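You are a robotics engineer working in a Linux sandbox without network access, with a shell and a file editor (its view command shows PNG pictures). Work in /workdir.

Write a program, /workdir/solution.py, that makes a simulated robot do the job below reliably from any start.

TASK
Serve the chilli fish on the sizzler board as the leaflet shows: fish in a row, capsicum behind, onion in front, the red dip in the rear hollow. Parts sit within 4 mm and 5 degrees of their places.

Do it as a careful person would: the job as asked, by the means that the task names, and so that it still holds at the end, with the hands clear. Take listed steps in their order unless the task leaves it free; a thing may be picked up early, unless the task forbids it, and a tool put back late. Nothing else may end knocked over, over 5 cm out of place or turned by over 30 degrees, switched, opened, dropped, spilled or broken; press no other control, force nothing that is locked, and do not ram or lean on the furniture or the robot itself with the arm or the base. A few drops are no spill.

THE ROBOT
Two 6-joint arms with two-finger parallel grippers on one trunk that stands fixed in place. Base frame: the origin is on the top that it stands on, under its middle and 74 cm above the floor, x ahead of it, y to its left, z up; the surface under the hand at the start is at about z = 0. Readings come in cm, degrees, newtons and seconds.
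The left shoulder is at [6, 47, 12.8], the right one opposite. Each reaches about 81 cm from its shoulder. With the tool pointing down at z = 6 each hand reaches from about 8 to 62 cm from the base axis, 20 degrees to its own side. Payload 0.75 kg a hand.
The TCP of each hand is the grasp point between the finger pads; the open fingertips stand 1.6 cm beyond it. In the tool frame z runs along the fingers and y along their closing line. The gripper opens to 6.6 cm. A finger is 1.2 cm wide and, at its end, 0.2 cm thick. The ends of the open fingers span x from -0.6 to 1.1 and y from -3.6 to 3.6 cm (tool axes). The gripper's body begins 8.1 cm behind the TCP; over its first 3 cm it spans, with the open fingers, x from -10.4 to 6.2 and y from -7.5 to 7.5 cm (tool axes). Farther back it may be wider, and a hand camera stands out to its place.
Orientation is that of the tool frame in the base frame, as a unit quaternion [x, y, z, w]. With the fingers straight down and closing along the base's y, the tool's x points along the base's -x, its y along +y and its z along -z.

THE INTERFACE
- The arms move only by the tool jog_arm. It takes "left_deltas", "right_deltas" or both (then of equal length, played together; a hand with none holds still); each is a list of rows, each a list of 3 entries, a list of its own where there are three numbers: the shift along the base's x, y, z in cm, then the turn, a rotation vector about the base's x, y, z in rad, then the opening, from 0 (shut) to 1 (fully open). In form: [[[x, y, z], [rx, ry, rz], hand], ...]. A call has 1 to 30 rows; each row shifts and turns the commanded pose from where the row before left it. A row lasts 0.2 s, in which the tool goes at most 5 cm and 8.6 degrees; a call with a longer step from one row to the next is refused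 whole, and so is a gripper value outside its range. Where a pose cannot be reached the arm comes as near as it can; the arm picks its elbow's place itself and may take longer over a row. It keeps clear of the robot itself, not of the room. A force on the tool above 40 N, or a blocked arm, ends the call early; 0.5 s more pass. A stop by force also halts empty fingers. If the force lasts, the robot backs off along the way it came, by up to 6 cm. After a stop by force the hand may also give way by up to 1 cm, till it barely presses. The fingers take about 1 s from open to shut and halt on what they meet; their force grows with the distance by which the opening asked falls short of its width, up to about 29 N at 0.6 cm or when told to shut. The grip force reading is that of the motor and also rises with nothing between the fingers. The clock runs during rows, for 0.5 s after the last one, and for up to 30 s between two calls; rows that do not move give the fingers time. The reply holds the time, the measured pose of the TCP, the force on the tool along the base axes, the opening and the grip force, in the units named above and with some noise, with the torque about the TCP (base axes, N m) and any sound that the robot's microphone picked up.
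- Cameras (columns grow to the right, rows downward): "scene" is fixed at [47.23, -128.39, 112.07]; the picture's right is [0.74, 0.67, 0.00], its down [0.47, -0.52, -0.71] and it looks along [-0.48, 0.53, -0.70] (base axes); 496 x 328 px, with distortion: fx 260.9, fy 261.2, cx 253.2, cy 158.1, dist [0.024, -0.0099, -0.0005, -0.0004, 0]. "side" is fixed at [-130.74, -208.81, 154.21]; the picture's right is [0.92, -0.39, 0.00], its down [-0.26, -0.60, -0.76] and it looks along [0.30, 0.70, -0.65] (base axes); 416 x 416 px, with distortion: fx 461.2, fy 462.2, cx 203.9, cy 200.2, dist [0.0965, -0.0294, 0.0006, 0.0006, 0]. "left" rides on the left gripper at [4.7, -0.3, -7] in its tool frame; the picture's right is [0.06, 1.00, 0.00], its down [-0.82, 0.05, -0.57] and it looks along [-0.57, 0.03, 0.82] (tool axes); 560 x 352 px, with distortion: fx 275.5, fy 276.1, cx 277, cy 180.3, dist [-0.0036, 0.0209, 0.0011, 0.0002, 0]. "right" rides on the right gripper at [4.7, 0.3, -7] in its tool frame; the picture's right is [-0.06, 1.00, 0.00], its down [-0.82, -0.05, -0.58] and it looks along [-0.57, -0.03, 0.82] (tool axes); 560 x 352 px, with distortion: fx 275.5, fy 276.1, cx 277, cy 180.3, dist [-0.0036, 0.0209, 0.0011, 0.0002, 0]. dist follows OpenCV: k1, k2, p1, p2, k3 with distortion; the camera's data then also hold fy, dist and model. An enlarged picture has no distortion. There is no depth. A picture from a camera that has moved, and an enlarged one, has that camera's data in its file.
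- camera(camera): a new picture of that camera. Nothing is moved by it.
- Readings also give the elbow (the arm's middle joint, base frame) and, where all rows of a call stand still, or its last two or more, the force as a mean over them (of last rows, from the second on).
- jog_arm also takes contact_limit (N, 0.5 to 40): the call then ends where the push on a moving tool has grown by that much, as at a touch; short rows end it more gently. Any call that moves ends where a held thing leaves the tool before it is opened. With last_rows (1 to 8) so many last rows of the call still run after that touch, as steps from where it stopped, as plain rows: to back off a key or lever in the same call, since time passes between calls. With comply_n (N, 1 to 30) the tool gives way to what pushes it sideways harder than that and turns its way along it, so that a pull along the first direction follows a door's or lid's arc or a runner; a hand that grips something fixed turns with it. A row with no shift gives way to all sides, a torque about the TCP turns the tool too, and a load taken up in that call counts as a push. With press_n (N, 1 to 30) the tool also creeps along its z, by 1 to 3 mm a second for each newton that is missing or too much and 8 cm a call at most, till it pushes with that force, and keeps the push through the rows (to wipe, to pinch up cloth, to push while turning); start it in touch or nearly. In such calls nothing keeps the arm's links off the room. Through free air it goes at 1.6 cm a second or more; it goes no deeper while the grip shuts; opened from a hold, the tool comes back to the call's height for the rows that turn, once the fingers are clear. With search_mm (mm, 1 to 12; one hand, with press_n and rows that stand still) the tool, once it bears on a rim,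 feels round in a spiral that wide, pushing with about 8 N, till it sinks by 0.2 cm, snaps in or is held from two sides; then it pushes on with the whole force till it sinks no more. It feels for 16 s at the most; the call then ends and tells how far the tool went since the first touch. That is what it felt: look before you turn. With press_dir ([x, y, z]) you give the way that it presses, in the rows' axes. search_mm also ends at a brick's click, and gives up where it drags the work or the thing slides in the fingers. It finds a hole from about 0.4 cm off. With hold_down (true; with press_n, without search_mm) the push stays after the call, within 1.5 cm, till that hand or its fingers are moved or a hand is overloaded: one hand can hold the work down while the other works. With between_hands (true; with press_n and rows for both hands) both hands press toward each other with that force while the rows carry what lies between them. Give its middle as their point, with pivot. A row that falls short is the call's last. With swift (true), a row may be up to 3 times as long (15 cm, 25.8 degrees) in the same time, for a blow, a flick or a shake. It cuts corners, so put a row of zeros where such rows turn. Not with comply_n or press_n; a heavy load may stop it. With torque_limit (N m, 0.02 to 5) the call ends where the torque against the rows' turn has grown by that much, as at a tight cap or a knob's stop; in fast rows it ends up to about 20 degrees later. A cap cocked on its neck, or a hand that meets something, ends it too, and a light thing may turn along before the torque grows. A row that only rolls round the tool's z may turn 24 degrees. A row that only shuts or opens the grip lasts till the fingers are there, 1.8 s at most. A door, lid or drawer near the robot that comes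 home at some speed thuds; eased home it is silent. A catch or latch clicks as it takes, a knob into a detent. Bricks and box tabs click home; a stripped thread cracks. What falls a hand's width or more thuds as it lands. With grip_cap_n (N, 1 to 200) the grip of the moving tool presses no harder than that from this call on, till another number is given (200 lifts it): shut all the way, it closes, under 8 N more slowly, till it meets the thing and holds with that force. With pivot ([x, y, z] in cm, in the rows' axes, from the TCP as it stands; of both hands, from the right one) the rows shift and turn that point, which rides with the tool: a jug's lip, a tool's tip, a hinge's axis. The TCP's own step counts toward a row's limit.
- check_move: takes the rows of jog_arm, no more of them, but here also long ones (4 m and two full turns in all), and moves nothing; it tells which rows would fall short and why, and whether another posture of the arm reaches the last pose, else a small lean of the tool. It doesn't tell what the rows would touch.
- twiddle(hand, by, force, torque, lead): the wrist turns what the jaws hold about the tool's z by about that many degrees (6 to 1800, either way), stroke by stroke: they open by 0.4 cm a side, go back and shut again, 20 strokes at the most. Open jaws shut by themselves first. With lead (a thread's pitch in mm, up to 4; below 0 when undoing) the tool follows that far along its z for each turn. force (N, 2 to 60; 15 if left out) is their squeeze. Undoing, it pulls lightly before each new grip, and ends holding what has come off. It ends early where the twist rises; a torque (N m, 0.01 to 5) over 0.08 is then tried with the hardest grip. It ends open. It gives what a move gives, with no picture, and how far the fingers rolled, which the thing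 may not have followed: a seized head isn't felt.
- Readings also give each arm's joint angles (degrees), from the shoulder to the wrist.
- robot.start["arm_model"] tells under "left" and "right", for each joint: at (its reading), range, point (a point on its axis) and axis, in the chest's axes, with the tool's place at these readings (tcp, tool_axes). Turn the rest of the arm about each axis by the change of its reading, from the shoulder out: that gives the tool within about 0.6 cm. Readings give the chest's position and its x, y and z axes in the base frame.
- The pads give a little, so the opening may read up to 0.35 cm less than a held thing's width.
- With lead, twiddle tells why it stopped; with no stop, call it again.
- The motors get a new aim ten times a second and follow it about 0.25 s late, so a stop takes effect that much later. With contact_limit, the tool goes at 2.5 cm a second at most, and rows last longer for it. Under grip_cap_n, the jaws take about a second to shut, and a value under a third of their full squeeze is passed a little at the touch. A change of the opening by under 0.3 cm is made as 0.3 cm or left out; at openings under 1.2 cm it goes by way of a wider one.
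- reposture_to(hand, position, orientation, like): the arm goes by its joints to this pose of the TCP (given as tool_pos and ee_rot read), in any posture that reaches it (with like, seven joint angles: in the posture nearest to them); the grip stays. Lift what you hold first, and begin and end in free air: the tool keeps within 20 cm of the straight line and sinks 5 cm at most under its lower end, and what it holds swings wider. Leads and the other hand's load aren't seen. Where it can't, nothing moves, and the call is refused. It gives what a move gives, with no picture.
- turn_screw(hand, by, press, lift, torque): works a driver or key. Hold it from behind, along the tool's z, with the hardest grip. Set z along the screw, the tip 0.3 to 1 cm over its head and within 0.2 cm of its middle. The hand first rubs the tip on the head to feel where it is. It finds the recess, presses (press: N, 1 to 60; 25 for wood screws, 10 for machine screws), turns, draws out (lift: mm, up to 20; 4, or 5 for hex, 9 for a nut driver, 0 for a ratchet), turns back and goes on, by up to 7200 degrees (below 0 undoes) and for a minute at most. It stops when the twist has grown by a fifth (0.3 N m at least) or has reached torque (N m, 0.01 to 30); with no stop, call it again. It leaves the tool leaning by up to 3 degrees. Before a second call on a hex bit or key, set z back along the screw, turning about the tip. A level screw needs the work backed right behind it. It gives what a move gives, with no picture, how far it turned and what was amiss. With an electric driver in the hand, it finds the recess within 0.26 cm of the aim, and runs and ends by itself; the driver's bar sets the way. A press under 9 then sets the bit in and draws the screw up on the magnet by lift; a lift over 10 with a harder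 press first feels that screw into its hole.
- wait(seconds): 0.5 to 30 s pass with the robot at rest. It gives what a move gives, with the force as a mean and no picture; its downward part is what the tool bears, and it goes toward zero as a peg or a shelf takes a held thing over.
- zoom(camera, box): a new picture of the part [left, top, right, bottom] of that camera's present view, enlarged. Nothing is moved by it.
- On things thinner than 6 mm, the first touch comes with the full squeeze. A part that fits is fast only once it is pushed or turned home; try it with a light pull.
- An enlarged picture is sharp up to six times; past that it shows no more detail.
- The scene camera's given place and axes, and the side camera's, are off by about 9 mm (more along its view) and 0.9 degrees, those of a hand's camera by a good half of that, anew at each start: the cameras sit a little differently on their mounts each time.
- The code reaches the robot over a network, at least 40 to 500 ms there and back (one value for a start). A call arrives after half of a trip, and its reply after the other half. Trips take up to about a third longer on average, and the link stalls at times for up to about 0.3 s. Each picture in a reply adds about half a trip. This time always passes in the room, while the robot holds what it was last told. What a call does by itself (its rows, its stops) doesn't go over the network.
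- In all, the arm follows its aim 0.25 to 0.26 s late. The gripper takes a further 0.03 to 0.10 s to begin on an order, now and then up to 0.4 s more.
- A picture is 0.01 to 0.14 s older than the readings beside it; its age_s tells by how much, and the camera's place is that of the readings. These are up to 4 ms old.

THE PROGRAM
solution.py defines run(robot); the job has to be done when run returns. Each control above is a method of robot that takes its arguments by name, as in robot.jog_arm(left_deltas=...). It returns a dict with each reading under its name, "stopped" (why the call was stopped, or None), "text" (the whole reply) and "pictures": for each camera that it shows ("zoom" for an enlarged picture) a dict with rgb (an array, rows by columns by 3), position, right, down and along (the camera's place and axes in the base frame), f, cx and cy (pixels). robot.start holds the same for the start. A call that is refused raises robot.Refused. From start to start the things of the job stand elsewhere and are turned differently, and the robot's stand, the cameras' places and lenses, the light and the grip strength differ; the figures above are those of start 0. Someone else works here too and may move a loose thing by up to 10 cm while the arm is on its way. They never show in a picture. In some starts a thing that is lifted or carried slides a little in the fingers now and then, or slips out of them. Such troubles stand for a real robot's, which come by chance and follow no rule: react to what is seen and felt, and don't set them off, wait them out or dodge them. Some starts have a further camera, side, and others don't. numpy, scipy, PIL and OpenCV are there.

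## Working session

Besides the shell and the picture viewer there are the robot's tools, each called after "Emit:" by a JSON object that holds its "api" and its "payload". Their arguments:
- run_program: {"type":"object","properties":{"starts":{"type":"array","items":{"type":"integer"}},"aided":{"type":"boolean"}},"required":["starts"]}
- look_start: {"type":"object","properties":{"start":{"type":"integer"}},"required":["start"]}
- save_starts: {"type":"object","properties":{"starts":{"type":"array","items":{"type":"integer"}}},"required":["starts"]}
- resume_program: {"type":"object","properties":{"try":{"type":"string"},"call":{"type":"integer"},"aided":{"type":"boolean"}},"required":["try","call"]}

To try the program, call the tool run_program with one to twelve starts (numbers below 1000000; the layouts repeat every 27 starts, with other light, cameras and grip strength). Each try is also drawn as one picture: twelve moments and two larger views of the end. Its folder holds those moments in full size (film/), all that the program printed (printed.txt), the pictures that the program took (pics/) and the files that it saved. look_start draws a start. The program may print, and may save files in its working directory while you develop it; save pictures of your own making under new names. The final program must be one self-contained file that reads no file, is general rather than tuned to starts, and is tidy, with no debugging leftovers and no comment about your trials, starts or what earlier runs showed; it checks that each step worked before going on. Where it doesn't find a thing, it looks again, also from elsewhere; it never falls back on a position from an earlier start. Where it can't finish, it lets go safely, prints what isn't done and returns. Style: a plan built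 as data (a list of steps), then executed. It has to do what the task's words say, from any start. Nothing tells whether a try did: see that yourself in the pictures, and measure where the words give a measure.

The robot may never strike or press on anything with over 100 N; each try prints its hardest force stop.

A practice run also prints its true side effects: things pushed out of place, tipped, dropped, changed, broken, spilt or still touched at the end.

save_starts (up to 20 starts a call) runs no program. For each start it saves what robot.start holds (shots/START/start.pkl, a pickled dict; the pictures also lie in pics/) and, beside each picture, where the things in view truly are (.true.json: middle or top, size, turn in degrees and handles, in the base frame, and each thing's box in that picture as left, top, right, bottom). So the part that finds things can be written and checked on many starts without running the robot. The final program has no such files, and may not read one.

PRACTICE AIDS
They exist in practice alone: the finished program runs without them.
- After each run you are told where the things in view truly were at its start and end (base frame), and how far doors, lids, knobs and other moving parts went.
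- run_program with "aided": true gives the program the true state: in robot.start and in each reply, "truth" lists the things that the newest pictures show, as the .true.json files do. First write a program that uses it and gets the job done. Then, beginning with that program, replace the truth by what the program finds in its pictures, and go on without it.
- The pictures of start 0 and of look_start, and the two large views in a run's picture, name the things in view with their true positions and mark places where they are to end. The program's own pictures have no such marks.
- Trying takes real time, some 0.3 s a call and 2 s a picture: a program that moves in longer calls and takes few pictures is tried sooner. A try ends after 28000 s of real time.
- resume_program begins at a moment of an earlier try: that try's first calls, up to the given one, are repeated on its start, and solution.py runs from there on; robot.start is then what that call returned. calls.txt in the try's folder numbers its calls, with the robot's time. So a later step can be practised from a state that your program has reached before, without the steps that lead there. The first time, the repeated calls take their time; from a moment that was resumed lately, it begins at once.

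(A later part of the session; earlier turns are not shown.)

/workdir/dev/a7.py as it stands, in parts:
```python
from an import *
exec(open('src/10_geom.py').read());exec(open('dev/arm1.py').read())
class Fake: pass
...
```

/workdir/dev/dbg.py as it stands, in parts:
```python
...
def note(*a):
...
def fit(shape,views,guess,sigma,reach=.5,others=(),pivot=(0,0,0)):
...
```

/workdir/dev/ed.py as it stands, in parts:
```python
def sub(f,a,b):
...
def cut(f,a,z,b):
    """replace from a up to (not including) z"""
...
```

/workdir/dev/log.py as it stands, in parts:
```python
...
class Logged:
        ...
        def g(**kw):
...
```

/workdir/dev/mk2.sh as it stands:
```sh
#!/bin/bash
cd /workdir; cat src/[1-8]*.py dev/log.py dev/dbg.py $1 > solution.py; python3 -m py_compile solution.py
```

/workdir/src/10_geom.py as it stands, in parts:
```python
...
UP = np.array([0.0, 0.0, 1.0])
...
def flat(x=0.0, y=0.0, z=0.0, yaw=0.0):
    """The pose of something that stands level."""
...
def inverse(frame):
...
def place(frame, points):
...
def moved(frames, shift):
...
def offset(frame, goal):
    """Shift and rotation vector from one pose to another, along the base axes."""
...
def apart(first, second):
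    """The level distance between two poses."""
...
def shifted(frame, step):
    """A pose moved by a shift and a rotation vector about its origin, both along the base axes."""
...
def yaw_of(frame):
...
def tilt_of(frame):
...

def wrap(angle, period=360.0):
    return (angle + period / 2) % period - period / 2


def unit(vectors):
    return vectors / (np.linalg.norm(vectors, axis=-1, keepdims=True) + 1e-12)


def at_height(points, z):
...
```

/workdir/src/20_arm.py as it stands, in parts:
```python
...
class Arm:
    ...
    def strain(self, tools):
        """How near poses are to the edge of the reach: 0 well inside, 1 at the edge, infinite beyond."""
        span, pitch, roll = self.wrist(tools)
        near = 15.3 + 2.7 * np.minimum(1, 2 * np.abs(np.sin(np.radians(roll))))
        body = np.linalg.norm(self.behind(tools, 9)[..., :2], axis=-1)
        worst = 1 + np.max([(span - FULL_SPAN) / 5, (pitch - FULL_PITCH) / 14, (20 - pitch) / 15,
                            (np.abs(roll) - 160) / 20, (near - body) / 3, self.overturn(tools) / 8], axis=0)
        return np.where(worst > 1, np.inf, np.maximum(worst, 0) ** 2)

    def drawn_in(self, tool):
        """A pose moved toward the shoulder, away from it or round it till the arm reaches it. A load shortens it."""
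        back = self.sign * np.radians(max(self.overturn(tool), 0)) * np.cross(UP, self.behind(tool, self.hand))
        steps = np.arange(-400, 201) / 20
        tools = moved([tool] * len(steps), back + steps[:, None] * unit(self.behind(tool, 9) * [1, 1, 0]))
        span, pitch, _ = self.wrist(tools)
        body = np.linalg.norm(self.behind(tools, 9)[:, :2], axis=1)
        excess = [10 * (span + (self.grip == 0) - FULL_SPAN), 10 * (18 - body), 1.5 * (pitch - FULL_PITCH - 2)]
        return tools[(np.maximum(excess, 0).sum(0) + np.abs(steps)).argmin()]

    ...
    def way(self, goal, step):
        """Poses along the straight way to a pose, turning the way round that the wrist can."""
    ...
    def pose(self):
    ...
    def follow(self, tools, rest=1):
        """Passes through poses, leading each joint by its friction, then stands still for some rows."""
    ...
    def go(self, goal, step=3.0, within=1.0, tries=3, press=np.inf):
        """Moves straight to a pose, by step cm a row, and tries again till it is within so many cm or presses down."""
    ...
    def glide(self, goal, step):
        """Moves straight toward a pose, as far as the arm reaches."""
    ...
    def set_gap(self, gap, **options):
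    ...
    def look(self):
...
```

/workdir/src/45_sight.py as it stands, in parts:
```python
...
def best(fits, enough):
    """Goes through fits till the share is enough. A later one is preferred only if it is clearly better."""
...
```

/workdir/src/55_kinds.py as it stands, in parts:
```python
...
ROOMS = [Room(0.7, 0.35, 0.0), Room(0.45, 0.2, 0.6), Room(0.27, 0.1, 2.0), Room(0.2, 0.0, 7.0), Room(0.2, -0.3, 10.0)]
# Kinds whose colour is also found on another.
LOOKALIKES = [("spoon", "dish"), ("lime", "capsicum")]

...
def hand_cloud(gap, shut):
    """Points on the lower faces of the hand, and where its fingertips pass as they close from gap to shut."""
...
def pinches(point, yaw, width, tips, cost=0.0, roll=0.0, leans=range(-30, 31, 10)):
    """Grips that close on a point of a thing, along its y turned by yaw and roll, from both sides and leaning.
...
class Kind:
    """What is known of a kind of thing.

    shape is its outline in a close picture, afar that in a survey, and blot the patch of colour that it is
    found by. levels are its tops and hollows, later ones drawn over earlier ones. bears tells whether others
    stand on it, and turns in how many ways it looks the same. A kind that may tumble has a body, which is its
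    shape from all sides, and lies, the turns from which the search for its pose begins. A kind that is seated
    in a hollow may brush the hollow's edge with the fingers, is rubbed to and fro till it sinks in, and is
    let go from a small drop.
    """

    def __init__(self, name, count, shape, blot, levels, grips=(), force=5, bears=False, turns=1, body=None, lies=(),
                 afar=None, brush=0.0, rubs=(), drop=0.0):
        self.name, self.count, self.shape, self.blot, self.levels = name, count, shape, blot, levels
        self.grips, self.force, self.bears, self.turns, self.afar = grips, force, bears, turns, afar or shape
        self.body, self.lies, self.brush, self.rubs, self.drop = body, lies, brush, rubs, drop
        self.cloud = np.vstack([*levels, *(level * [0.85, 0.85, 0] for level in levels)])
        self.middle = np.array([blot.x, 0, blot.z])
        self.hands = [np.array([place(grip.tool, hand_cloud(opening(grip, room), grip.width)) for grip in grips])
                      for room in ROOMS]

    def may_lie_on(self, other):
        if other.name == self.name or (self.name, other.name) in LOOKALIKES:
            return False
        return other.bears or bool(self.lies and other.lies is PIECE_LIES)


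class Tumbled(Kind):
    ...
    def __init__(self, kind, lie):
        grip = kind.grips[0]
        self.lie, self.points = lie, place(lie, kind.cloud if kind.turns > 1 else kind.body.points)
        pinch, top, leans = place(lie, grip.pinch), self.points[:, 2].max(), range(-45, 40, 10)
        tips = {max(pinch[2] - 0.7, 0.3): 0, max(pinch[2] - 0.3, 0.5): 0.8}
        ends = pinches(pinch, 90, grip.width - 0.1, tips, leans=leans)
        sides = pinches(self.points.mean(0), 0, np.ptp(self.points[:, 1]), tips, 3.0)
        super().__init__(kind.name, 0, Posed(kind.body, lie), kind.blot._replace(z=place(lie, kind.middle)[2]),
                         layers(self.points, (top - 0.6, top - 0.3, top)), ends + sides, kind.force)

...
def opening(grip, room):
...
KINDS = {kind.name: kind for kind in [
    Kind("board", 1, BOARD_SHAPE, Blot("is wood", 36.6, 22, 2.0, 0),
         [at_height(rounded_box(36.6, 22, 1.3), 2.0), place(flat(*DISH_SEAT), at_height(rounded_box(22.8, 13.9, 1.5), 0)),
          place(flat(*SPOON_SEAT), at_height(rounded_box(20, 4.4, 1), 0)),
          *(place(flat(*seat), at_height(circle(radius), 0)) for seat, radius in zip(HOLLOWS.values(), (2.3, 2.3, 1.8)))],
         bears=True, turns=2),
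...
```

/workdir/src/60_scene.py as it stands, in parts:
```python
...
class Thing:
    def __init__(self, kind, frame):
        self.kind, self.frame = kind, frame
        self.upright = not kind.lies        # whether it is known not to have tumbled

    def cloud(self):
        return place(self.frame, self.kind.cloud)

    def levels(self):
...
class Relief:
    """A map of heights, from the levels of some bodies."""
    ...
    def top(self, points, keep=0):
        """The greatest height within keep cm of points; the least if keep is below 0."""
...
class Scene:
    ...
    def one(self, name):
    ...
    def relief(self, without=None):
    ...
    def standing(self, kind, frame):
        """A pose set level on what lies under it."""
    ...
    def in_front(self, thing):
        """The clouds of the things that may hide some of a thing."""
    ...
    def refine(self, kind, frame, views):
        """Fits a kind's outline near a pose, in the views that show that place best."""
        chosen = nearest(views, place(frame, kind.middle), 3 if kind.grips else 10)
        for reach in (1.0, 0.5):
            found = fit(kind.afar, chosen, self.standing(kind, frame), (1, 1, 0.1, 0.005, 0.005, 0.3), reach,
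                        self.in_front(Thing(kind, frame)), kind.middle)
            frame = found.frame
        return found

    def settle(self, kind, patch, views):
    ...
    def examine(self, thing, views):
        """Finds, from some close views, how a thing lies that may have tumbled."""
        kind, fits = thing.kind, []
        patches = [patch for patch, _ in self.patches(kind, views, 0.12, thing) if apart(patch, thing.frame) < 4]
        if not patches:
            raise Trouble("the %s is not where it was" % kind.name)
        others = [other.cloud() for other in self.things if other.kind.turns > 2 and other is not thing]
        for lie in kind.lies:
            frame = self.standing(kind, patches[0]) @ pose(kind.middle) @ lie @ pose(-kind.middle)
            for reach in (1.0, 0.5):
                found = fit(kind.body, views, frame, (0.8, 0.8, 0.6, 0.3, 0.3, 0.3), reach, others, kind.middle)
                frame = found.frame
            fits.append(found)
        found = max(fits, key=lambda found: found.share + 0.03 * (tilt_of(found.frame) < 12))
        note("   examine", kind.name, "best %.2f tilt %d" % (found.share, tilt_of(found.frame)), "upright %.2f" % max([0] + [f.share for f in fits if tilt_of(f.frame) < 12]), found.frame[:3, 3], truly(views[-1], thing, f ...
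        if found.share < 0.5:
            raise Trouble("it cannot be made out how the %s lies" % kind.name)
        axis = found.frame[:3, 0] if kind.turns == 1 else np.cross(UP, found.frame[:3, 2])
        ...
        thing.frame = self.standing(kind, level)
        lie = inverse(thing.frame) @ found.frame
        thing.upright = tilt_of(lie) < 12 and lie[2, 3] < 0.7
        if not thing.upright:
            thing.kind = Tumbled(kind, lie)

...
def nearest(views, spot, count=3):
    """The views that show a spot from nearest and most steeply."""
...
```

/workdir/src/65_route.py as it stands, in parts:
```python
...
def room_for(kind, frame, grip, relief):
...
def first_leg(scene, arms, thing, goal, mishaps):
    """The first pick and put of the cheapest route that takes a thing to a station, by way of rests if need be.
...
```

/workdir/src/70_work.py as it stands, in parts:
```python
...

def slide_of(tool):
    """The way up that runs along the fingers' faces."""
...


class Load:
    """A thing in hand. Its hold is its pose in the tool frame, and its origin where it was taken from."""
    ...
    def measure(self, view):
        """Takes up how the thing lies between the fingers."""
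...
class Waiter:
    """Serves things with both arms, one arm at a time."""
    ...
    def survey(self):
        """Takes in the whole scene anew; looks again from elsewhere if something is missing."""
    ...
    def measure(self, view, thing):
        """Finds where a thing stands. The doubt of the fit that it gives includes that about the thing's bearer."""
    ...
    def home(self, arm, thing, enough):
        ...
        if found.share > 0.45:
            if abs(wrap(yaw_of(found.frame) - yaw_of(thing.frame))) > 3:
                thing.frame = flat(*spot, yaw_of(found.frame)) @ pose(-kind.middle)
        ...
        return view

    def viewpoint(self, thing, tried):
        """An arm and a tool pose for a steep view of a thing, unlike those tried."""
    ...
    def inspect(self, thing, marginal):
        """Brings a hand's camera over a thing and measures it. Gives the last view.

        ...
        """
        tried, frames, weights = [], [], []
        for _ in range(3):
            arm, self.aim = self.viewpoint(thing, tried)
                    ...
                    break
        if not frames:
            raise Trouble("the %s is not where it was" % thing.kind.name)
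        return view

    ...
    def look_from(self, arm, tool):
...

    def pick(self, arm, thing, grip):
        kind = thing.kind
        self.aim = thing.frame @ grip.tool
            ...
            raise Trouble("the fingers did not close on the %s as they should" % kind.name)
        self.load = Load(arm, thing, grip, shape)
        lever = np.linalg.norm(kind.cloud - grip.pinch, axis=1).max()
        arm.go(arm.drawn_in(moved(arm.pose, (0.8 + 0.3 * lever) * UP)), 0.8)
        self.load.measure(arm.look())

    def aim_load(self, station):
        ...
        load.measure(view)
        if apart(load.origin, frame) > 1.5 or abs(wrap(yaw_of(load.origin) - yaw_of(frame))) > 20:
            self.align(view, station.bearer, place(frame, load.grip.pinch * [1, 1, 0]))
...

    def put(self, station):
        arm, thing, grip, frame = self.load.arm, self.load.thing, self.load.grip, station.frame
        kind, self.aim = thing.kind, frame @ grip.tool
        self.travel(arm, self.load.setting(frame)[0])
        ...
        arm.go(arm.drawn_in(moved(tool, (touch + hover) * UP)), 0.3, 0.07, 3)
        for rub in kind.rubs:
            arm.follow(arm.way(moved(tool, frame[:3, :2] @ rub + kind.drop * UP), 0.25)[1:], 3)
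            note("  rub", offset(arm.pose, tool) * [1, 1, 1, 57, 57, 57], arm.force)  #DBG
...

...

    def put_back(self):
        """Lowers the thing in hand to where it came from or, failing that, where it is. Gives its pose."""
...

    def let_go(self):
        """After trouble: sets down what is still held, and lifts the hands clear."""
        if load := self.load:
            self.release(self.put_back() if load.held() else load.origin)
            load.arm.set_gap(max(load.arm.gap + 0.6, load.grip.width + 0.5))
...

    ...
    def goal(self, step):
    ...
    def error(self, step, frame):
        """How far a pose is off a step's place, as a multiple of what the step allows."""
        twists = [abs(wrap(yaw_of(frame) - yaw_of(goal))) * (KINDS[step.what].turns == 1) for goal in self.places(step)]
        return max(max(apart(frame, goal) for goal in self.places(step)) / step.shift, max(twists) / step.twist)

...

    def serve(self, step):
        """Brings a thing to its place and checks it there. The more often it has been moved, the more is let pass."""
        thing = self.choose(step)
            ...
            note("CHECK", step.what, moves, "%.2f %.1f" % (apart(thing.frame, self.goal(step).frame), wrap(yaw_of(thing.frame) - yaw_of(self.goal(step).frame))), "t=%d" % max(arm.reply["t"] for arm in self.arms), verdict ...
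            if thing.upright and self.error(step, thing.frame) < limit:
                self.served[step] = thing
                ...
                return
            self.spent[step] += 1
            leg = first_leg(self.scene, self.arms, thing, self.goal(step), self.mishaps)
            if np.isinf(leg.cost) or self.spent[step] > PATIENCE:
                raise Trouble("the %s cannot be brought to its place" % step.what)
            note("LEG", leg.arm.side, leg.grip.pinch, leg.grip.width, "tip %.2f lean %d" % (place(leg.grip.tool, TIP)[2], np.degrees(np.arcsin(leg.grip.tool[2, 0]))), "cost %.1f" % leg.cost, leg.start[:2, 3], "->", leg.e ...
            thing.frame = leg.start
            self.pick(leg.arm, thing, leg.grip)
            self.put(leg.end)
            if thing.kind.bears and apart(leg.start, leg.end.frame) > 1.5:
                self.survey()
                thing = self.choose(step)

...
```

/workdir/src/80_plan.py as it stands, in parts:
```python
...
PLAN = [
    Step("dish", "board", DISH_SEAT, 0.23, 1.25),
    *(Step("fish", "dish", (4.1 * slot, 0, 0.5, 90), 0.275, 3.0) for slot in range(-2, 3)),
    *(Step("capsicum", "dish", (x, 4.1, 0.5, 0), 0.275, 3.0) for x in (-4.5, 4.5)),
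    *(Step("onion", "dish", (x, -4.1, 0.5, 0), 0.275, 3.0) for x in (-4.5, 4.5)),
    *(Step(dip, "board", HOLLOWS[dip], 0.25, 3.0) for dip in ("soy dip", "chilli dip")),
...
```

```bash
cd /workdir && cat dev/ed.py && cat > /tmp/e22.py <<'EOF'
from ed import *
W='src/70_work.py';K='src/55_kinds.py';S='src/60_scene.py';A='src/20_arm.py';G='src/10_geom.py'
sub(A,"near = 15.3 + 2.7","near = 15.9 + 2.7")
sub(A,"10 * (18 - body)","10 * (18.6 - body)")
sub(G,'''def wrap(angle, period=360.0):
    return (angle + period / 2) % period - period / 2
''','''def wrap(angle, period=360.0):
    return (angle + period / 2) % period - period / 2


def twist(first, second):
    """By how many degrees two poses are turned against each other."""
    return abs(wrap(yaw_of(first) - yaw_of(second)))
''')
# kinds
sub(K,'LOOKALIKES = [("spoon", "dish"), ("lime", "capsicum")]','LOOKALIKES = [("spoon", "dish"), ("lime", "dish"), ("lime", "capsicum")]')
sub(K,"shape is its outline in a close picture, afar that in a survey, and blot","shape is its outline, afar another that a survey may show better, and blot")
sub(K,"self.grips, self.force, self.bears, self.turns, self.afar = grips, force, bears, turns, afar or shape","self.grips, self.force, self.bears, self.turns, self.afar = grips, force, bears, turns, afar")
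sub(K,"ends = pinches(pinch, 90, grip.width - 0.1, tips, leans=leans)","ends = pinches(pinch, 90, grip.width - 0.1, tips, 30 * max(abs(lie[2, 0]) - 0.25, 0), leans=leans)")
# scene
sub(S,'''        self.kind, self.frame = kind, frame
        self.upright = not kind.lies        # whether it is known not to have tumbled
''','''        self.kind, self.frame = kind, frame

    def upright(self):
        return not isinstance(self.kind, Tumbled)
''')
sub(S,'''        chosen = nearest(views, place(frame, kind.middle), 3 if kind.grips else 10)
        for reach in (1.0, 0.5):
            found = fit(kind.afar, chosen, self.standing(kind, frame), (1, 1, 0.1, 0.005, 0.005, 0.3), reach,
                        self.in_front(Thing(kind, frame)), kind.middle)
            frame = found.frame
        return found
''','''        chosen = nearest(views, place(frame, kind.middle), 3 if kind.grips else 10)
        sigma, others, fits = (1, 1, 0.1, 0.005, 0.005, 0.3), self.in_front(Thing(kind, frame)), []
        for shape in filter(None, (kind.afar, kind.shape)):
            rough = fit(shape, chosen, self.standing(kind, frame), sigma, 1.0, others, kind.middle)
            fits.append(fit(shape, chosen, self.standing(kind, rough.frame), sigma, 0.5, others, kind.middle))
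        return best(fits, 0.8)
''')
sub(S,'''        thing.upright = tilt_of(lie) < 12 and lie[2, 3] < 0.7
        if not thing.upright:
''','''        if tilt_of(lie) > 12 or lie[2, 3] > 0.7:
''')
# work
cut(W,"        tried, frames, weights = [], [], []\n","        if not frames:\n",'''        tried, frames, weights, upright = [], [], [], not thing.kind.lies
        while len(tried) < 3:
            arm, self.aim = self.viewpoint(thing, tried)
            tried.append(self.aim)
            view = self.look_from(arm, self.aim)
            found = self.measure(view, thing)
            upright = upright or found.share > (0.78 if thing.kind.turns == 1 else 0.86)
            if not upright and (found.share < 0.55 or len(tried) == 2):
                beside = [self.look_from(arm, self.aim @ pose((0, y, 0))) for y in (3.8, -3.8)]
                self.scene.examine(thing, [view, *beside])
                if not thing.upright():
                    return view
                frames, weights, upright = [], [], True
            elif found.share > 0.55:
                frames.append(thing.frame)
                weights.append(min(found.share / 0.7, 1) ** 8 / (found.doubt ** 2 + 0.05 ** 2))
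                steps = [offset(thing.frame, frame) for frame in frames]
                thing.frame = shifted(thing.frame, np.average(steps, 0, weights))
                if upright and sum(weights) > 95 and found.share > 0.66 and not marginal(thing.frame):
                    break
''')
sub(W,"            if abs(wrap(yaw_of(found.frame) - yaw_of(thing.frame))) > 3:","            if twist(found.frame, thing.frame) > 3:")
sub(W,'''def slide_of(tool):''','''def close(first, second):
    """Whether two poses are only a small correction apart."""
    return apart(first, second) < 1.5 and twist(first, second) < 20


def slide_of(tool):''')
sub(W,'''    def pick(self, arm, thing, grip):
''','''    def grasp(self, arm, thing, grip):
        """Closes the fingers on a thing. Gives it as a load."""
''')
sub(W,'''        self.load = Load(arm, thing, grip, shape)
        lever = np.linalg.norm(kind.cloud - grip.pinch, axis=1).max()
        arm.go(arm.drawn_in(moved(arm.pose, (0.8 + 0.3 * lever) * UP)), 0.8)
        self.load.measure(arm.look())
''','''        return Load(arm, thing, grip, shape)

    def nudge(self, load, frame):
        """Slides a thing to a pose without lifting it, so that what it bears stays in place."""
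        arm, thing = load.arm, load.thing
        for _ in range(2):
            load.measure(arm.look())
            shift = frame @ inverse(flat(*thing.frame[:2, 3], frame[2, 3], yaw_of(thing.frame)))
            note("  nudge", offset(arm.pose, shift @ arm.pose) * [1, 1, 1, 57, 57, 57], arm.force)  #DBG
            arm.go(shift @ arm.pose, 0.2, 0.06, 2)
        self.withdraw(load, frame)

    def lift(self, load):
        self.load, arm = load, load.arm
        lever = np.linalg.norm(load.thing.kind.cloud - load.grip.pinch, axis=1).max()
        arm.go(arm.drawn_in(moved(arm.pose, (0.8 + 0.3 * lever) * UP)), 0.8)
        load.measure(arm.look())
''')
sub(W,"        if apart(load.origin, frame) > 1.5 or abs(wrap(yaw_of(load.origin) - yaw_of(frame))) > 20:","        if not close(load.origin, frame):")
sub(W,'''    def put(self, station):
''','''    def put(self, station):
        """Sets down the thing in hand. It is let go high enough that the fingers do not drag what is under them."""
''')
cut(W,"        for rub in kind.rubs:\n","    def put_back(self):",'''        hand = place(tool, hand_cloud(arm.gap + 1, arm.gap))
        drop = np.clip((self.scene.relief(thing).top(hand) + 0.45 - hand[:, 2]).max(), kind.drop, 0.25)
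        for rub in kind.rubs:
            arm.follow(arm.way(moved(tool, frame[:3, :2] @ rub + drop * UP), 0.25)[1:], 3)
            note("  rub", offset(arm.pose, tool) * [1, 1, 1, 57, 57, 57], arm.force)  #DBG
        arm.go(moved(tool, drop * UP), 0.3, 0.15, 1)
        note("  set", offset(arm.pose, tool) * [1, 1, 1, 57, 57, 57], arm.force, "drop %.2f" % drop)  #DBG
        self.withdraw(self.load, frame)

    def withdraw(self, load, frame):
        """Opens the fingers as far as there is room, and lifts them off a thing that stands at a pose."""
        arm = load.arm
        room = room_for(load.thing.kind, frame, load.grip, self.scene.relief(load.thing)) or ROOMS[-1]
        arm.set_gap(max(opening(load.grip, room), arm.gap + 0.6))
        self.release(load.thing, frame)
        arm.glide(moved(arm.pose, 2.8 * slide_of(arm.pose)), 0.6)

    def release(self, thing, frame):
        """Takes note that a thing has been let go at a pose."""
        if not thing.upright():
            spot, thing.kind = place(frame, thing.kind.middle), KINDS[thing.kind.name]
            frame = self.scene.standing(thing.kind, flat(*spot, yaw_of(frame)))
        thing.frame, self.load = frame, None

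''')
sub(W,"self.release(self.put_back() if","self.release(load.thing, self.put_back() if")
sub(W,"twists = [abs(wrap(yaw_of(frame) - yaw_of(goal))) * (KINDS","twists = [twist(frame, goal) * (KINDS")
sub(W,'''    def serve(self, step):
''','''    def in_the_way(self, step, thing):
        """The other steps whose things have been pushed onto a step's place."""
        footprint = place(self.goal(step).frame, 0.9 * thing.kind.cloud)
        rivals = [rival for rival in self.scene.things
                  if rival is not thing and Relief([rival.levels()]).top(footprint).any()]
        return [other for other in self.plan for rival in rivals if other is not step and other.on == step.on
                and rival.kind.name == other.what and apart(rival.frame, self.goal(other).frame) < 2]

    def move(self, thing, leg):
        thing.frame = leg.start
        load = self.grasp(leg.arm, thing, leg.grip)
        if thing.kind.bears and close(leg.start, leg.end.frame):
            self.nudge(load, leg.end.frame)
        else:
            self.lift(load)
            self.put(leg.end)

    def serve(self, step, make_way=True):
''')
sub(W,"            if thing.upright and self.error","            if thing.upright() and self.error")
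sub(W,'''            self.spent[step] += 1
''','''            self.spent[step] += 1
            for other in self.in_the_way(step, thing) if make_way else ():
                note("IN THE WAY", other.what)  #DBG
                self.served.pop(other, None)
                self.serve(other, make_way=False)
''')
sub(W,'''            thing.frame = leg.start
            self.pick(leg.arm, thing, leg.grip)
            self.put(leg.end)
            if thing.kind.bears and apart(leg.start, leg.end.frame) > 1.5:
''','''            self.move(thing, leg)
            if thing.kind.bears and not close(leg.start, leg.end.frame):
''')
EOF
cp /tmp/e22.py dev/e22.py && python3 dev/e22.py && grep -n "upright\|\.afar" src/*.py dev/dbg.py dev/x9.py dev/c8.py | cut -c1-150; cat dev/x9.py dev/c8.py
```

```text
def sub(f,a,b):
    f='/workdir/src/'+f if '/' not in f else f
    s=open(f).read();assert s.count(a)==1,(f,s.count(a),a);open(f,'w').write(s.replace(a,b))
def cut(f,a,z,b):
    """replace from a up to (not including) z"""
    f='/workdir/src/'+f if '/' not in f else f
    s=open(f).read();assert s.count(a)==1,(f,s.count(a),a);i=s.index(a);j=s.index(z,i+1) if z else len(s);open(f,'w').write(s[:i]+b+s[j:])
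src/40_shapes.py:66:    """An upright slab: of a side that faces the camera, the lower edge bounds it."""
src/55_kinds.py:67:        self.grips, self.force, self.bears, self.turns, self.afar = grips, force, bears, turns, afar
src/55_kinds.py:94:        """Its pose over a floor when it is rolled toward upright, by so many degrees at the most."""
src/60_scene.py:7:    def upright(self):
src/60_scene.py:57:    With tumbled, a patch of the right colour counts as a thing even if the upright outline does not fit it.
src/60_scene.py:159:        for shape in filter(None, (kind.afar, kind.shape)):
src/60_scene.py:187:        note("   examine", kind.name, "best %.2f tilt %d" % (found.share, tilt_of(found.frame)), "upright %.2f" % max([0] + [f.sha
src/70_work.py:219:        tried, frames, weights, upright = [], [], [], not thing.kind.lies
src/70_work.py:225:            upright = upright or found.share > (0.78 if thing.kind.turns == 1 else 0.86)
src/70_work.py:226:            if not upright and (found.share < 0.55 or len(tried) == 2):
src/70_work.py:229:                if not thing.upright():
src/70_work.py:231:                frames, weights, upright = [], [], True
src/70_work.py:237:                if upright and sum(weights) > 95 and found.share > 0.66 and not marginal(thing.frame):
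src/70_work.py:364:        if not thing.upright():
src/70_work.py:457:            if thing.upright() and self.error(step, thing.frame) < limit:
dev/x9.py:15:        note('SPOIL',thing.kind.name,k,leg.cost);thing.frame=leg.start;thing.upright=False
import os
SPOIL={}
_serve=Waiter.serve
def spoil(w,thing,n,sign):
    real=Tumbled.righted
    for k in range(n):
        w.inspect(thing,lambda f:False)
        if not isinstance(thing.kind,Tumbled): thing.kind=Tumbled(thing.kind,np.eye(4));s=sign
        else: s=-np.sign(thing.kind.lie[1,2])
        def away(self,most):
            f=pose(rotation=turn([s*np.radians(most if thing.kind.name!='lime' else 40),0,0]))@pose(-self.middle);return moved(f,(.1-place(f,self.points)[:,2].min())*UP)
        Tumbled.righted=away
        try: leg=first_leg(w.scene,w.arms,thing,None,[])
        finally: Tumbled.righted=real
        note('SPOIL',thing.kind.name,k,leg.cost);thing.frame=leg.start;thing.upright=False
        w.pick(leg.arm,thing,leg.grip);w.put(leg.end)
    raise Trouble('spoiled')
def _s(w,step):
    b=w.arms[0].robot.board['centre']
    if step is PLAN[0] and not SPOIL:
        note('cwd',os.getcwd());SPOIL[0]=0
        if np.hypot(b[0]-B2[0],b[1]-B2[1])<.06: SPOIL.update({PLAN[3]:(2,1),PLAN[6]:(1,1),PLAN[8]:(2,-1)})
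        if np.hypot(b[0]-B10[0],b[1]-B10[1])<.06: SPOIL.update({PLAN[2]:(1,-1),PLAN[7]:(2,1),PLAN[9]:(1,-1)})
    if step in SPOIL: spoil(w,w.choose(step),*SPOIL.pop(step))
    _serve(w,step)
Waiter.serve=_s
B2=[35.5, 7.4, 1.0]
B10=[34.1, 13.7, 1.0]
from lib import *
import lib
from b2 import things
log=load('runs/013_start7');arms=list(mkarms(log).values())
def scene_of(n):
    S=Scene.__new__(Scene);S.things=[];T=things(n)
    for k in KINDS.values():
        for t in T:
            if k.name in t['name']: S.things.append(Thing(k,tpose(t,True)))
    D=S.one('dish');S.things.append(Thing(KINDS['tray'],D.frame@flat(0,-3.7,-.4,-90)))
    S.fixtures=[S.leaflet_levels()];return S
if __name__=='__main__':
  for n in map(int,sys.argv[1:]):
    S=scene_of(n);done=[];s='';t0=time.time()
    for st in PLAN:
        b=S.one(st.on);G=Station(b,b.frame@flat(*st.seat),0.)
        L=[t for t in S.all(st.what) if t not in done]
        if not L: s+=' |none';continue
        t=min(L,key=lambda t:first_leg(S,arms,t,G,[]).cost) if len(L)>1 else L[0]
        s+=' |'+st.what[:3]
        for k in range(4):
            g=first_leg(S,arms,t,G,[])
            if np.isinf(g.cost): s+=' FAIL';break
            if k==0: s+='%.0f'%g.cost
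            s+=' %s%d%s'%(g.arm.side[0],round(tilt_of(g.grip.tool@pose(rotation=DOWN))),'' if g.end.bearer is b and apart(g.end.frame,G.frame)<.1 else '>'+g.end.bearer.kind.name[0])
            t.frame=g.end.frame
            if apart(t.frame,G.frame)<.1: break
        t.frame=G.frame;done.append(t)
    print(n,'%.0fs'%(time.time()-t0),s,flush=True)
```

```bash
cd /workdir && (timeout 550 python3 dev/c8.py $(seq 0 13) > /tmp/c8a.txt 2>&1 &  timeout 550 python3 dev/c8.py $(seq 14 26) > /tmp/c8b.txt 2>&1; wait); cat /tmp/c8a.txt /tmp/c8b.txt | cut -c1-250
```

```text
0 29s  |dis6 l19 |fis8 l30 |fis11 r10>b l0 |fis11 r10>b l0 |fis11 r10>b l0 |fis11 r10>b l0 |cap11 r10>b l0 |cap11 r10>b l0 |oni12 r10>b l10 |oni12 r10>b l0 |soy5 l10 |chi6 l20 |spo11 r30 |lim5 l0
1 29s  |dis9 l23 |fis10 r0>b l10 |fis9 r30 |fis7 r30 |fis6 r20 |fis5 r10 |cap11 r0>b l10 |cap8 r30 |oni12 r0>b l20 |oni12 r10>b l10 |soy8 l30 |chi11 l10>b r0 |spo6 r10 |lim7 l20
2 32s  |dis8 l21 |fis10 r0>b l0 |fis10 r0>b l0 |fis10 r0>b l0 |fis8 r30 |fis6 r20 |cap10 r0>b l0 |cap10 r0>b l10 |oni12 r0>b l0 |oni12 r0>b l0 |soy6 l20 |chi8 l30 |spo8 r20 |none
3 28s  |dis7 l21 |fis10 r0>b l0 |fis10 r0>b l0 |fis10 r0>b l0 |fis8 r30 |fis7 r20 |cap10 r0>b l0 |cap10 r0>b l10 |oni11 r0>b l10 |oni12 r0>b l0 |soy7 l20 |chi8 l30 |spo7 r20 |lim6 l10
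4 26s  |dis9 l23 |fis11 r0>b l20 |fis11 r30 |fis8 r30 |fis6 r20 |fis10 r10 |cap12 r0>b l10 |cap8 r30 |oni12 r0>b l20 |oni7 r10 |soy9 l30 |chi12 l20>b r0 |spo6 r10 |lim8 l20
5 28s  |dis7 l19 |fis10 r0>b l0 |fis10 r0>b l0 |fis10 r0>b l0 |fis8 r30 |fis7 r20 |cap10 r0>b l0 |cap10 r0>b l10 |oni11 r0>b l10 |oni11 r30 |soy7 l20 |chi8 l30 |spo7 r20 |lim6 l10
6 25s  |dis11 l18 |fis8 r30 |fis7 r20 |fis6 r10 |fis6 r0 |fis7 r10 |cap12 r30 |cap6 r10 |oni10 r30 |oni7 r10 |soy12 l20>b r0 |chi12 l20>b r0 |spo5 r0 |lim8 l30
7 32s  |dis14 l22 |fis10 r30 |fis8 r30 |fis6 r20 |fis5 r10 |fis8 r10 |cap12 r0>b l20 |cap9 r20 |oni13 r0>b l20 |oni12 r0>b r0 |soy12 l20>b r0 |chi12 l20>b r0 |spo5 r0 |none
8 25s  |dis9 l23 |fis7 r30 |fis6 r20 |fis6 r10 |fis5 r0 |fis7 r20 |cap9 r30 |cap9 r20 |oni8 r20 |oni6 r0 |soy13 l20>b r0 |chi13 l20>b r0 |spo5 r0 |lim9 l30
9 34s  |dis8 l21 |fis11 r0>b l10 |fis11 r0>b l10 |fis8 r30 |fis7 r20 |fis6 r10 |cap11 r0>b l10 |none |oni12 r0>b l20 |oni8 r10 |soy8 l30 |chi11 l20>b r0 |spo16 r10 |lim7 l20
10 31s  |dis6 l18 |fis7 l20 |fis9 l30 |fis10 r10>b l0 |fis10 r10>b l0 |fis9 r30 |cap11 r10>b l0 |cap11 r10>b l0 |oni12 r10>b l0 |oni12 r10>b l0 |soy5 l10 |chi6 l20 |spo9 r30 |lim5 l0
11 30s  |dis8 l21 |fis10 r0>b l0 |fis10 r0>b l0 |fis10 r0>b l0 |fis8 r30 |fis8 r20 |cap10 r0>b l0 |cap11 r0>b l10 |oni11 r0>b l10 |oni12 r0>b l0 |soy6 l20 |chi8 l30 |spo8 r20 |lim6 l10
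12 29s  |dis7 l19 |fis10 r0>b l0 |fis10 r0>b l0 |fis10 r0>b l0 |fis9 r30 |fis8 r20 |cap10 r0>b l0 |cap10 r0>b l0 |oni11 r0>b l10 |oni12 r0>b l0 |soy6 l20 |chi8 l30 |spo7 r20 |lim6 l10
13 18s  |dis8 l21 |fis8 r30 |fis6 r20 |fis5 r10 |fis5 r0 |fis8 r20 |cap9 r30 |cap6 r10 |oni9 r10 |oni7 r10 |soy13 l30>b r0 |chi13 l30>b r0 |spo5 r0 |lim11 l30
14 27s  |dis7 l19 |fis10 r0>b l0 |fis10 r0>b l0 |fis10 r0>b l0 |fis8 r30 |fis7 r20 |cap10 r0>b l0 |cap10 r0>b l0 |oni11 r0>b l10 |oni12 r0>b l0 |soy6 l20 |chi8 l30 |spo7 r20 |lim6 l10
15 30s  |dis6 l18 |fis9 l30 |fis10 r10>b l0 |fis10 r10>b l0 |fis10 r10>b l0 |fis10 r30 |cap11 r10>b l0 |cap11 r10>b l0 |oni12 r10>b l0 |oni12 r10>b l0 |soy5 l10 |chi6 l20 |spo10 r30 |lim5 l0
16 29s  |dis10 l14 |fis10 r0>b l10 |fis9 r30 |fis7 r20 |fis8 r10 |fis10 r10 |cap11 r0>b l0 |cap9 r20 |oni11 r0>b l10 |oni17 r10>b l10 |soy8 l30 |chi11 l10>b r0 |spo6 r10 |lim7 l20
17 29s  |dis7 l19 |fis10 r0>b l10 |fis10 r0>b l10 |fis10 r0>b l10 |fis10 r0>b l10 |fis10 r20 |cap10 r0>b l0 |cap11 r0>b l10 |oni11 r0>b l10 |oni11 r30 |soy7 l20 |chi8 l30 |spo7 r20 |lim6 l20
18 31s  |dis7 l19 |fis10 r0>b l0 |fis10 r0>b l0 |fis10 r0>b l0 |fis8 r30 |fis6 r20 |cap10 r0>b l0 |cap10 r0>b l10 |oni11 r0>b l10 |oni12 r0>b l0 |soy7 l20 |chi8 l30 |spo7 r20 |none
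19 29s  |dis9 l23 |fis11 r0>b l10 |fis11 r0>b l10 |fis9 r20 |fis7 r20 |fis7 r10 |cap11 r0>b l10 |none |oni12 r0>b l10 |oni8 r10 |soy8 l30 |chi11 l10>b r0 |spo6 r10 |lim7 l20
20 26s  |dis8 l19 |fis8 r30 |fis7 r20 |fis6 r10 |fis9 r10 |fis12 r20>b r0 |cap11 r0>b l10 |cap6 r10 |oni12 r0>b l20 |oni7 r10 |soy8 l30 |chi11 l20>b r0 |spo6 r0 |lim9 l30
21 32s  |dis10 l27 |fis11 r0>b l20 |fis11 r0>b l20 |fis8 r30 |fis7 r20 |fis7 r20 |cap11 r0>b l20 |cap11 r30 |oni13 r0>b l20 |oni16 r20 |soy9 l30 |chi11 l20>b r10 |spo6 r10 |lim8 l30
22 31s  |dis7 l19 |fis10 r0>b l0 |fis10 r0>b l0 |fis10 r0>b l0 |fis8 r30 |fis6 r20 |cap10 r0>b l0 |cap10 r0>b l0 |oni12 r0>b l0 |oni12 r0>b l0 |soy6 l20 |chi7 l30 |spo8 r20 |lim6 l10
23 30s  |dis10 l23 |fis10 r0>b l10 |fis10 r0>b l10 |fis8 r30 |fis6 r20 |fis6 r10 |cap11 r0>b l10 |cap10 r20 |oni11 r0>b l10 |oni13 r0>b l10 |soy8 l30 |chi11 l10>b r0 |spo6 r10 |lim7 l20
24 31s  |dis6 l18 |fis7 l30 |fis10 r10>b l0 |fis10 r10>b l0 |fis10 r10>b l0 |fis12 r30 |cap10 r10>b l0 |cap10 r10>b l0 |oni12 r10>b l0 |oni12 r10>b l0 |soy5 l10 |chi6 l20 |spo9 r30 |lim5 l0
25 30s  |dis6 l18 |fis6 l20 |fis10 l30 |fis11 r10>b l0 |fis11 r10>b l0 |fis11 r0>t l10 |cap11 r0>t l10 |cap12 r10>t l10 |oni12 r10>b l10 |oni13 r10>b l0 |soy5 l0 |chi6 l10 |spo13 r0>t l20 |lim5 l0
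26 30s  |dis6 l18 |fis9 l30 |fis10 r10>b l0 |fis10 r10>b l0 |fis10 r10>b l0 |fis10 r30 |cap11 r10>b l0 |cap11 r10>b l0 |oni11 r10>b l10 |oni12 r10>b l0 |soy5 l10 |chi7 l20 |spo9 r30 |lim5 l0
```

```bash
cd /workdir && cat > dev/x10.py <<'EOF'
_gt=Waiter.go_through;ROUNDS=[]
def _spoil(w,step,off):
    thing=w.served[step];w.inspect(thing,lambda f:False);g=w.goal(step);g=g._replace(frame=g.frame@flat(*off))
    leg=first_leg(w.scene,w.arms,thing,g,[]);note('SPOIL',step.what,off,leg.cost);w.move(thing,leg)
def _g2(w):
    ROUNDS.append(1)
    if len(ROUNDS)==2:
        k=int(round(w.scene.one('board').frame[0,3]*100))
        try:
            if k%2: _spoil(w,PLAN[3],(2.6,0,0,0));_spoil(w,PLAN[4],(0,1.4,0,0))
            _spoil(w,PLAN[0],(0.3*(-1)**(k//2),0.3*(-1)**(k//4),0,1.0*(-1)**(k//8)))
        except Trouble as t: note('SPOIL FAILED',t);w.let_go();w.survey()
    _gt(w)
Waiter.go_through=_g2
EOF
dev/mk2.sh dev/x10.py && timeout 500 python3 dev/sv.py 021_start49 5 keep
```

```text
start49 0 3 5s 
start49 5 1165 4s  YAW fish[39.9, 16.4, 3.5] -167 t140 Z fish 1.9/0.8
start49 11 2341 2s  Z fish 1.9/1.4
start49 16 2908 2s 
start49 22 3270 2s 
```

Emit:
{"api": "run_program", "payload": {"starts": [57,60,67,74], "aided": true}}

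```text
start 57: the program ran to its end; ended at 2104 s after 1131 calls; force stops 0; side effects: none; picture: runs/022_start57/film.png
truly, at the start (base frame, cm): wooden sizzler board middle [36.2, 8.1, 1.0], turned -89.0 degrees; black sizzler dish middle [37.4, 48.6, 1.4], turned -4.0 degrees; glazed chilli fish piece middle [27.0, -18.3, 1.6], turned -10.0 degrees; glazed chilli fish piece middle [27.2, -24.7, 1.6], turned 15.0 degrees; glazed chilli fish piece middle [27.0, -31.3, 1.6], turned -20.0 degrees; glazed chilli fish piece middle [34.3, -16.8, 1.6], turned 33.0 degrees; glazed chilli fish piece middle [34.5, -25.0, 1.6], turned -5.0 degrees; capsicum chunk middle [41.0, -18.0, 1.3], turned -75.0 degrees; capsicum chunk middle [42.3, -27.2, 1.3], turned -147.0 degrees; red onion chunk middle [50.0, -17.6, 1.3], turned -81.0 degrees; red onion chunk middle [48.8, -25.0, 1.3], turned 90.0 degrees; glass of chilli dip middle [46.4, 36.5, 2.1], turned -94.0 degrees; glass of soy dip middle [37.4, 37.1, 2.1], turned -94.0 degrees; lime half middle [28.2, 37.7, 1.5], turned -94.0 degrees; black handled serving spoon middle [42.0, -33.3, 1.1], turned -180.0 degrees; white food tray middle [37.5, -25.5, 0.7], turned -90.0 degrees
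truly, at the end (base frame, cm): wooden sizzler board middle [36.3, 8.0, 1.0], turned -89.0 degrees; black sizzler dish middle [38.9, 12.4, 2.4], turned -89.0 degrees; glazed chilli fish piece middle [38.8, 20.5, 3.1], turned 1.0 degrees; glazed chilli fish piece middle [39.0, 12.5, 3.1], turned 1.0 degrees; glazed chilli fish piece middle [39.2, 8.5, 3.1], turned 2.0 degrees; glazed chilli fish piece middle [38.9, 4.3, 3.1], turned 1.0 degrees; glazed chilli fish piece middle [38.8, 16.5, 3.1], turned 0.0 degrees; capsicum chunk middle [42.7, 17.1, 2.8], turned -90.0 degrees; capsicum chunk middle [43.0, 8.2, 2.8], turned -89.0 degrees; red onion chunk middle [35.1, 8.0, 2.8], turned -89.0 degrees; red onion chunk middle [34.8, 17.0, 2.8], turned -88.0 degrees; glass of chilli dip middle [43.5, -5.7, 3.1], turned 40.0 degrees; glass of soy dip middle [36.5, -5.8, 3.1], turned -35.0 degrees; lime half middle [29.4, -6.0, 2.5], turned 59.0 degrees; black handled serving spoon middle [28.3, 12.6, 2.1], turned -89.0 degrees; grey serving tray middle [37.2, 45.0, 0.7], turned -94.0 degrees

start 60: the program ran to its end; ended at 1510 s after 903 calls; force stops 0; side effects: none; picture: runs/022_start60/film.png
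truly, at the start (base frame, cm): wooden sizzler board middle [31.6, -1.9, 1.0], turned -94.0 degrees; black sizzler dish middle [33.0, 36.9, 1.4], turned 1.0 degrees; glazed chilli fish piece middle [22.9, -30.6, 1.6], turned -9.0 degrees; glazed chilli fish piece middle [23.2, -37.0, 1.6], turned 16.0 degrees; glazed chilli fish piece middle [23.2, -43.6, 1.6], turned -19.0 degrees; glazed chilli fish piece middle [30.2, -30.6, 1.6], turned 11.0 degrees; glazed chilli fish piece middle [30.5, -37.1, 1.6], turned -4.0 degrees; capsicum chunk middle [36.9, -30.0, 1.3], turned -74.0 degrees; capsicum chunk middle [38.2, -36.5, 1.3], turned -168.0 degrees; red onion chunk middle [42.8, -29.3, 1.3], turned -122.0 degrees; red onion chunk middle [43.5, -36.3, 1.3], turned -99.0 degrees; glass of chilli dip middle [42.9, 25.5, 2.1], turned -89.0 degrees; glass of soy dip middle [33.9, 25.4, 2.1], turned -89.0 degrees; lime half middle [24.6, 25.3, 1.5], turned -89.0 degrees; black handled serving spoon middle [38.2, -45.3, 1.1], turned -179.0 degrees; white food tray middle [33.6, -37.6, 0.7], turned -89.0 degrees
truly, at the end (base frame, cm): wooden sizzler board middle [31.6, -2.0, 1.0], turned -94.0 degrees; black sizzler dish middle [34.5, 2.1, 2.5], turned -95.0 degrees; glazed chilli fish piece middle [35.0, 6.4, 3.2], turned -5.0 degrees; glazed chilli fish piece middle [34.3, -1.9, 3.2], turned -5.0 degrees; glazed chilli fish piece middle [34.0, -5.9, 3.2], turned -5.0 degrees; glazed chilli fish piece middle [35.2, 10.3, 3.1], turned -5.0 degrees; glazed chilli fish piece middle [34.6, 2.3, 3.2], turned -5.0 degrees; capsicum chunk middle [38.8, 6.5, 2.8], turned -95.0 degrees; capsicum chunk middle [38.3, -2.5, 2.8], turned -93.0 degrees; red onion chunk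 middle [31.0, 6.8, 2.8], turned -95.0 degrees; red onion chunk middle [30.2, -1.9, 2.8], turned -95.0 degrees; glass of chilli dip middle [37.5, -16.3, 3.1], turned -162.0 degrees; glass of soy dip middle [30.4, -15.7, 3.1], turned 178.0 degrees; lime half middle [23.6, -15.4, 2.5], turned 6.0 degrees; black handled serving spoon middle [24.4, 3.4, 2.1], turned -95.0 degrees; white food tray middle [33.2, -37.7, 0.7], turned -89.0 degrees

start 67: the program ran to its end; ended at 2884 s after 1652 calls; force stops 0; side effects: none; picture: runs/022_start67/film.png
truly, at the start (base frame, cm): wooden sizzler board middle [30.8, -2.3, 1.0], turned -84.0 degrees; black sizzler dish middle [32.6, 38.3, 1.4], turned -9.0 degrees; glazed chilli fish piece middle [22.0, -28.3, 1.6], turned -10.0 degrees; glazed chilli fish piece middle [22.2, -34.7, 1.6], turned 15.0 degrees; glazed chilli fish piece middle [22.0, -41.3, 1.6], turned -20.0 degrees; glazed chilli fish piece middle [29.3, -26.8, 1.6], turned -101.0 degrees; glazed chilli fish piece middle [29.5, -35.0, 1.6], turned -5.0 degrees; capsicum chunk middle [36.4, -26.6, 1.3], turned -138.0 degrees; capsicum chunk middle [35.5, -37.8, 1.3], turned 141.0 degrees; red onion chunk middle [42.5, -28.0, 1.3], turned -75.0 degrees; red onion chunk middle [42.2, -37.2, 1.3], turned -86.0 degrees; glass of chilli dip middle [40.6, 25.4, 2.1], turned -99.0 degrees; glass of soy dip middle [31.7, 26.8, 2.1], turned -99.0 degrees; lime half middle [22.5, 28.2, 1.5], turned -99.0 degrees; black handled serving spoon middle [37.0, -43.3, 1.1], turned -180.0 degrees; white food tray middle [32.5, -35.5, 0.7], turned -90.0 degrees
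truly, at the end (base frame, cm): wooden sizzler board middle [31.5, -2.1, 1.0], turned -85.0 degrees; black sizzler dish middle [33.9, 2.7, 2.4], turned -85.0 degrees; glazed chilli fish piece middle [33.6, 6.9, 3.1], turned 4.0 degrees; glazed chilli fish piece middle [34.2, -1.3, 3.1], turned 4.0 degrees; glazed chilli fish piece middle [34.5, -5.3, 3.1], turned 5.0 degrees; glazed chilli fish piece middle [33.9, 2.5, 3.1], turned 3.0 degrees; glazed chilli fish piece middle [33.2, 10.8, 3.1], turned 4.0 degrees; capsicum chunk middle [37.5, 7.5, 2.8], turned -85.0 degrees; capsicum chunk middle [38.2, -1.5, 2.8], turned -86.0 degrees; red onion chunk middle [29.4, 6.8, 2.8], turned -85.0 degrees; red onion chunk middle [30.0, -2.0, 2.8], turned -85.0 degrees; glass of chilli dip middle [39.6, -15.3, 3.1], turned 168.0 degrees; glass of soy dip middle [32.5, -15.7, 3.1], turned 157.0 degrees; lime half middle [25.6, -16.4, 2.5], turned -30.0 degrees; black handled serving spoon middle [23.2, 1.9, 2.1], turned -85.0 degrees; white food tray middle [32.5, -35.5, 0.7], turned -90.0 degrees

start 74: the program ran to its end; ended at 1437 s after 866 calls; force stops 0; side effects: none; picture: runs/022_start74/film.png
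truly, at the start (base frame, cm): wooden sizzler board middle [29.3, -0.5, 1.0], turned -91.0 degrees; black sizzler dish middle [32.0, 35.8, 1.4], turned 2.0 degrees; glazed chilli fish piece middle [22.3, -32.4, 1.6], turned -12.0 degrees; glazed chilli fish piece middle [22.2, -38.8, 1.6], turned 13.0 degrees; glazed chilli fish piece middle [21.8, -45.3, 1.6], turned -22.0 degrees; glazed chilli fish piece middle [29.7, -34.0, 1.6], turned -170.0 degrees; glazed chilli fish piece middle [29.5, -39.4, 1.6], turned -7.0 degrees; capsicum chunk middle [36.3, -32.6, 1.3], turned -77.0 degrees; capsicum chunk middle [36.0, -39.1, 1.3], turned -102.0 degrees; red onion chunk middle [43.3, -31.6, 1.3], turned -160.0 degrees; red onion chunk middle [43.4, -41.2, 1.3], turned -74.0 degrees; glass of chilli dip middle [42.2, 24.6, 2.1], turned -88.0 degrees; glass of soy dip middle [33.2, 24.3, 2.1], turned -88.0 degrees; lime half middle [23.9, 24.0, 1.5], turned -88.0 degrees; black handled serving spoon middle [36.7, -48.0, 1.1], turned 178.0 degrees; white food tray middle [32.5, -40.0, 0.7], turned -92.0 degrees
truly, at the end (base frame, cm): wooden sizzler board middle [29.3, -0.5, 1.0], turned -91.0 degrees; black sizzler dish middle [32.0, 3.8, 2.5], turned -92.0 degrees; glazed chilli fish piece middle [31.9, 3.9, 3.2], turned -1.0 degrees; glazed chilli fish piece middle [32.0, -0.2, 3.2], turned -2.0 degrees; glazed chilli fish piece middle [31.7, -4.2, 3.2], turned -1.0 degrees; glazed chilli fish piece middle [32.1, 12.1, 3.1], turned -2.0 degrees; glazed chilli fish piece middle [32.1, 8.0, 3.2], turned -2.0 degrees; capsicum chunk middle [36.1, 8.3, 2.8], turned -91.0 degrees; capsicum chunk middle [35.9, -0.7, 2.8], turned -91.0 degrees; red onion chunk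 middle [27.7, -0.5, 2.8], turned -92.0 degrees; red onion chunk middle [28.0, 8.5, 2.8], turned -91.0 degrees; glass of chilli dip middle [35.9, -14.5, 3.1], turned -159.0 degrees; glass of soy dip middle [28.9, -14.2, 3.1], turned -14.0 degrees; lime half middle [22.0, -14.1, 2.5], turned 16.0 degrees; black handled serving spoon middle [21.6, 4.4, 2.1], turned -91.0 degrees; white food tray middle [32.5, -40.0, 0.7], turned -92.0 degrees
```

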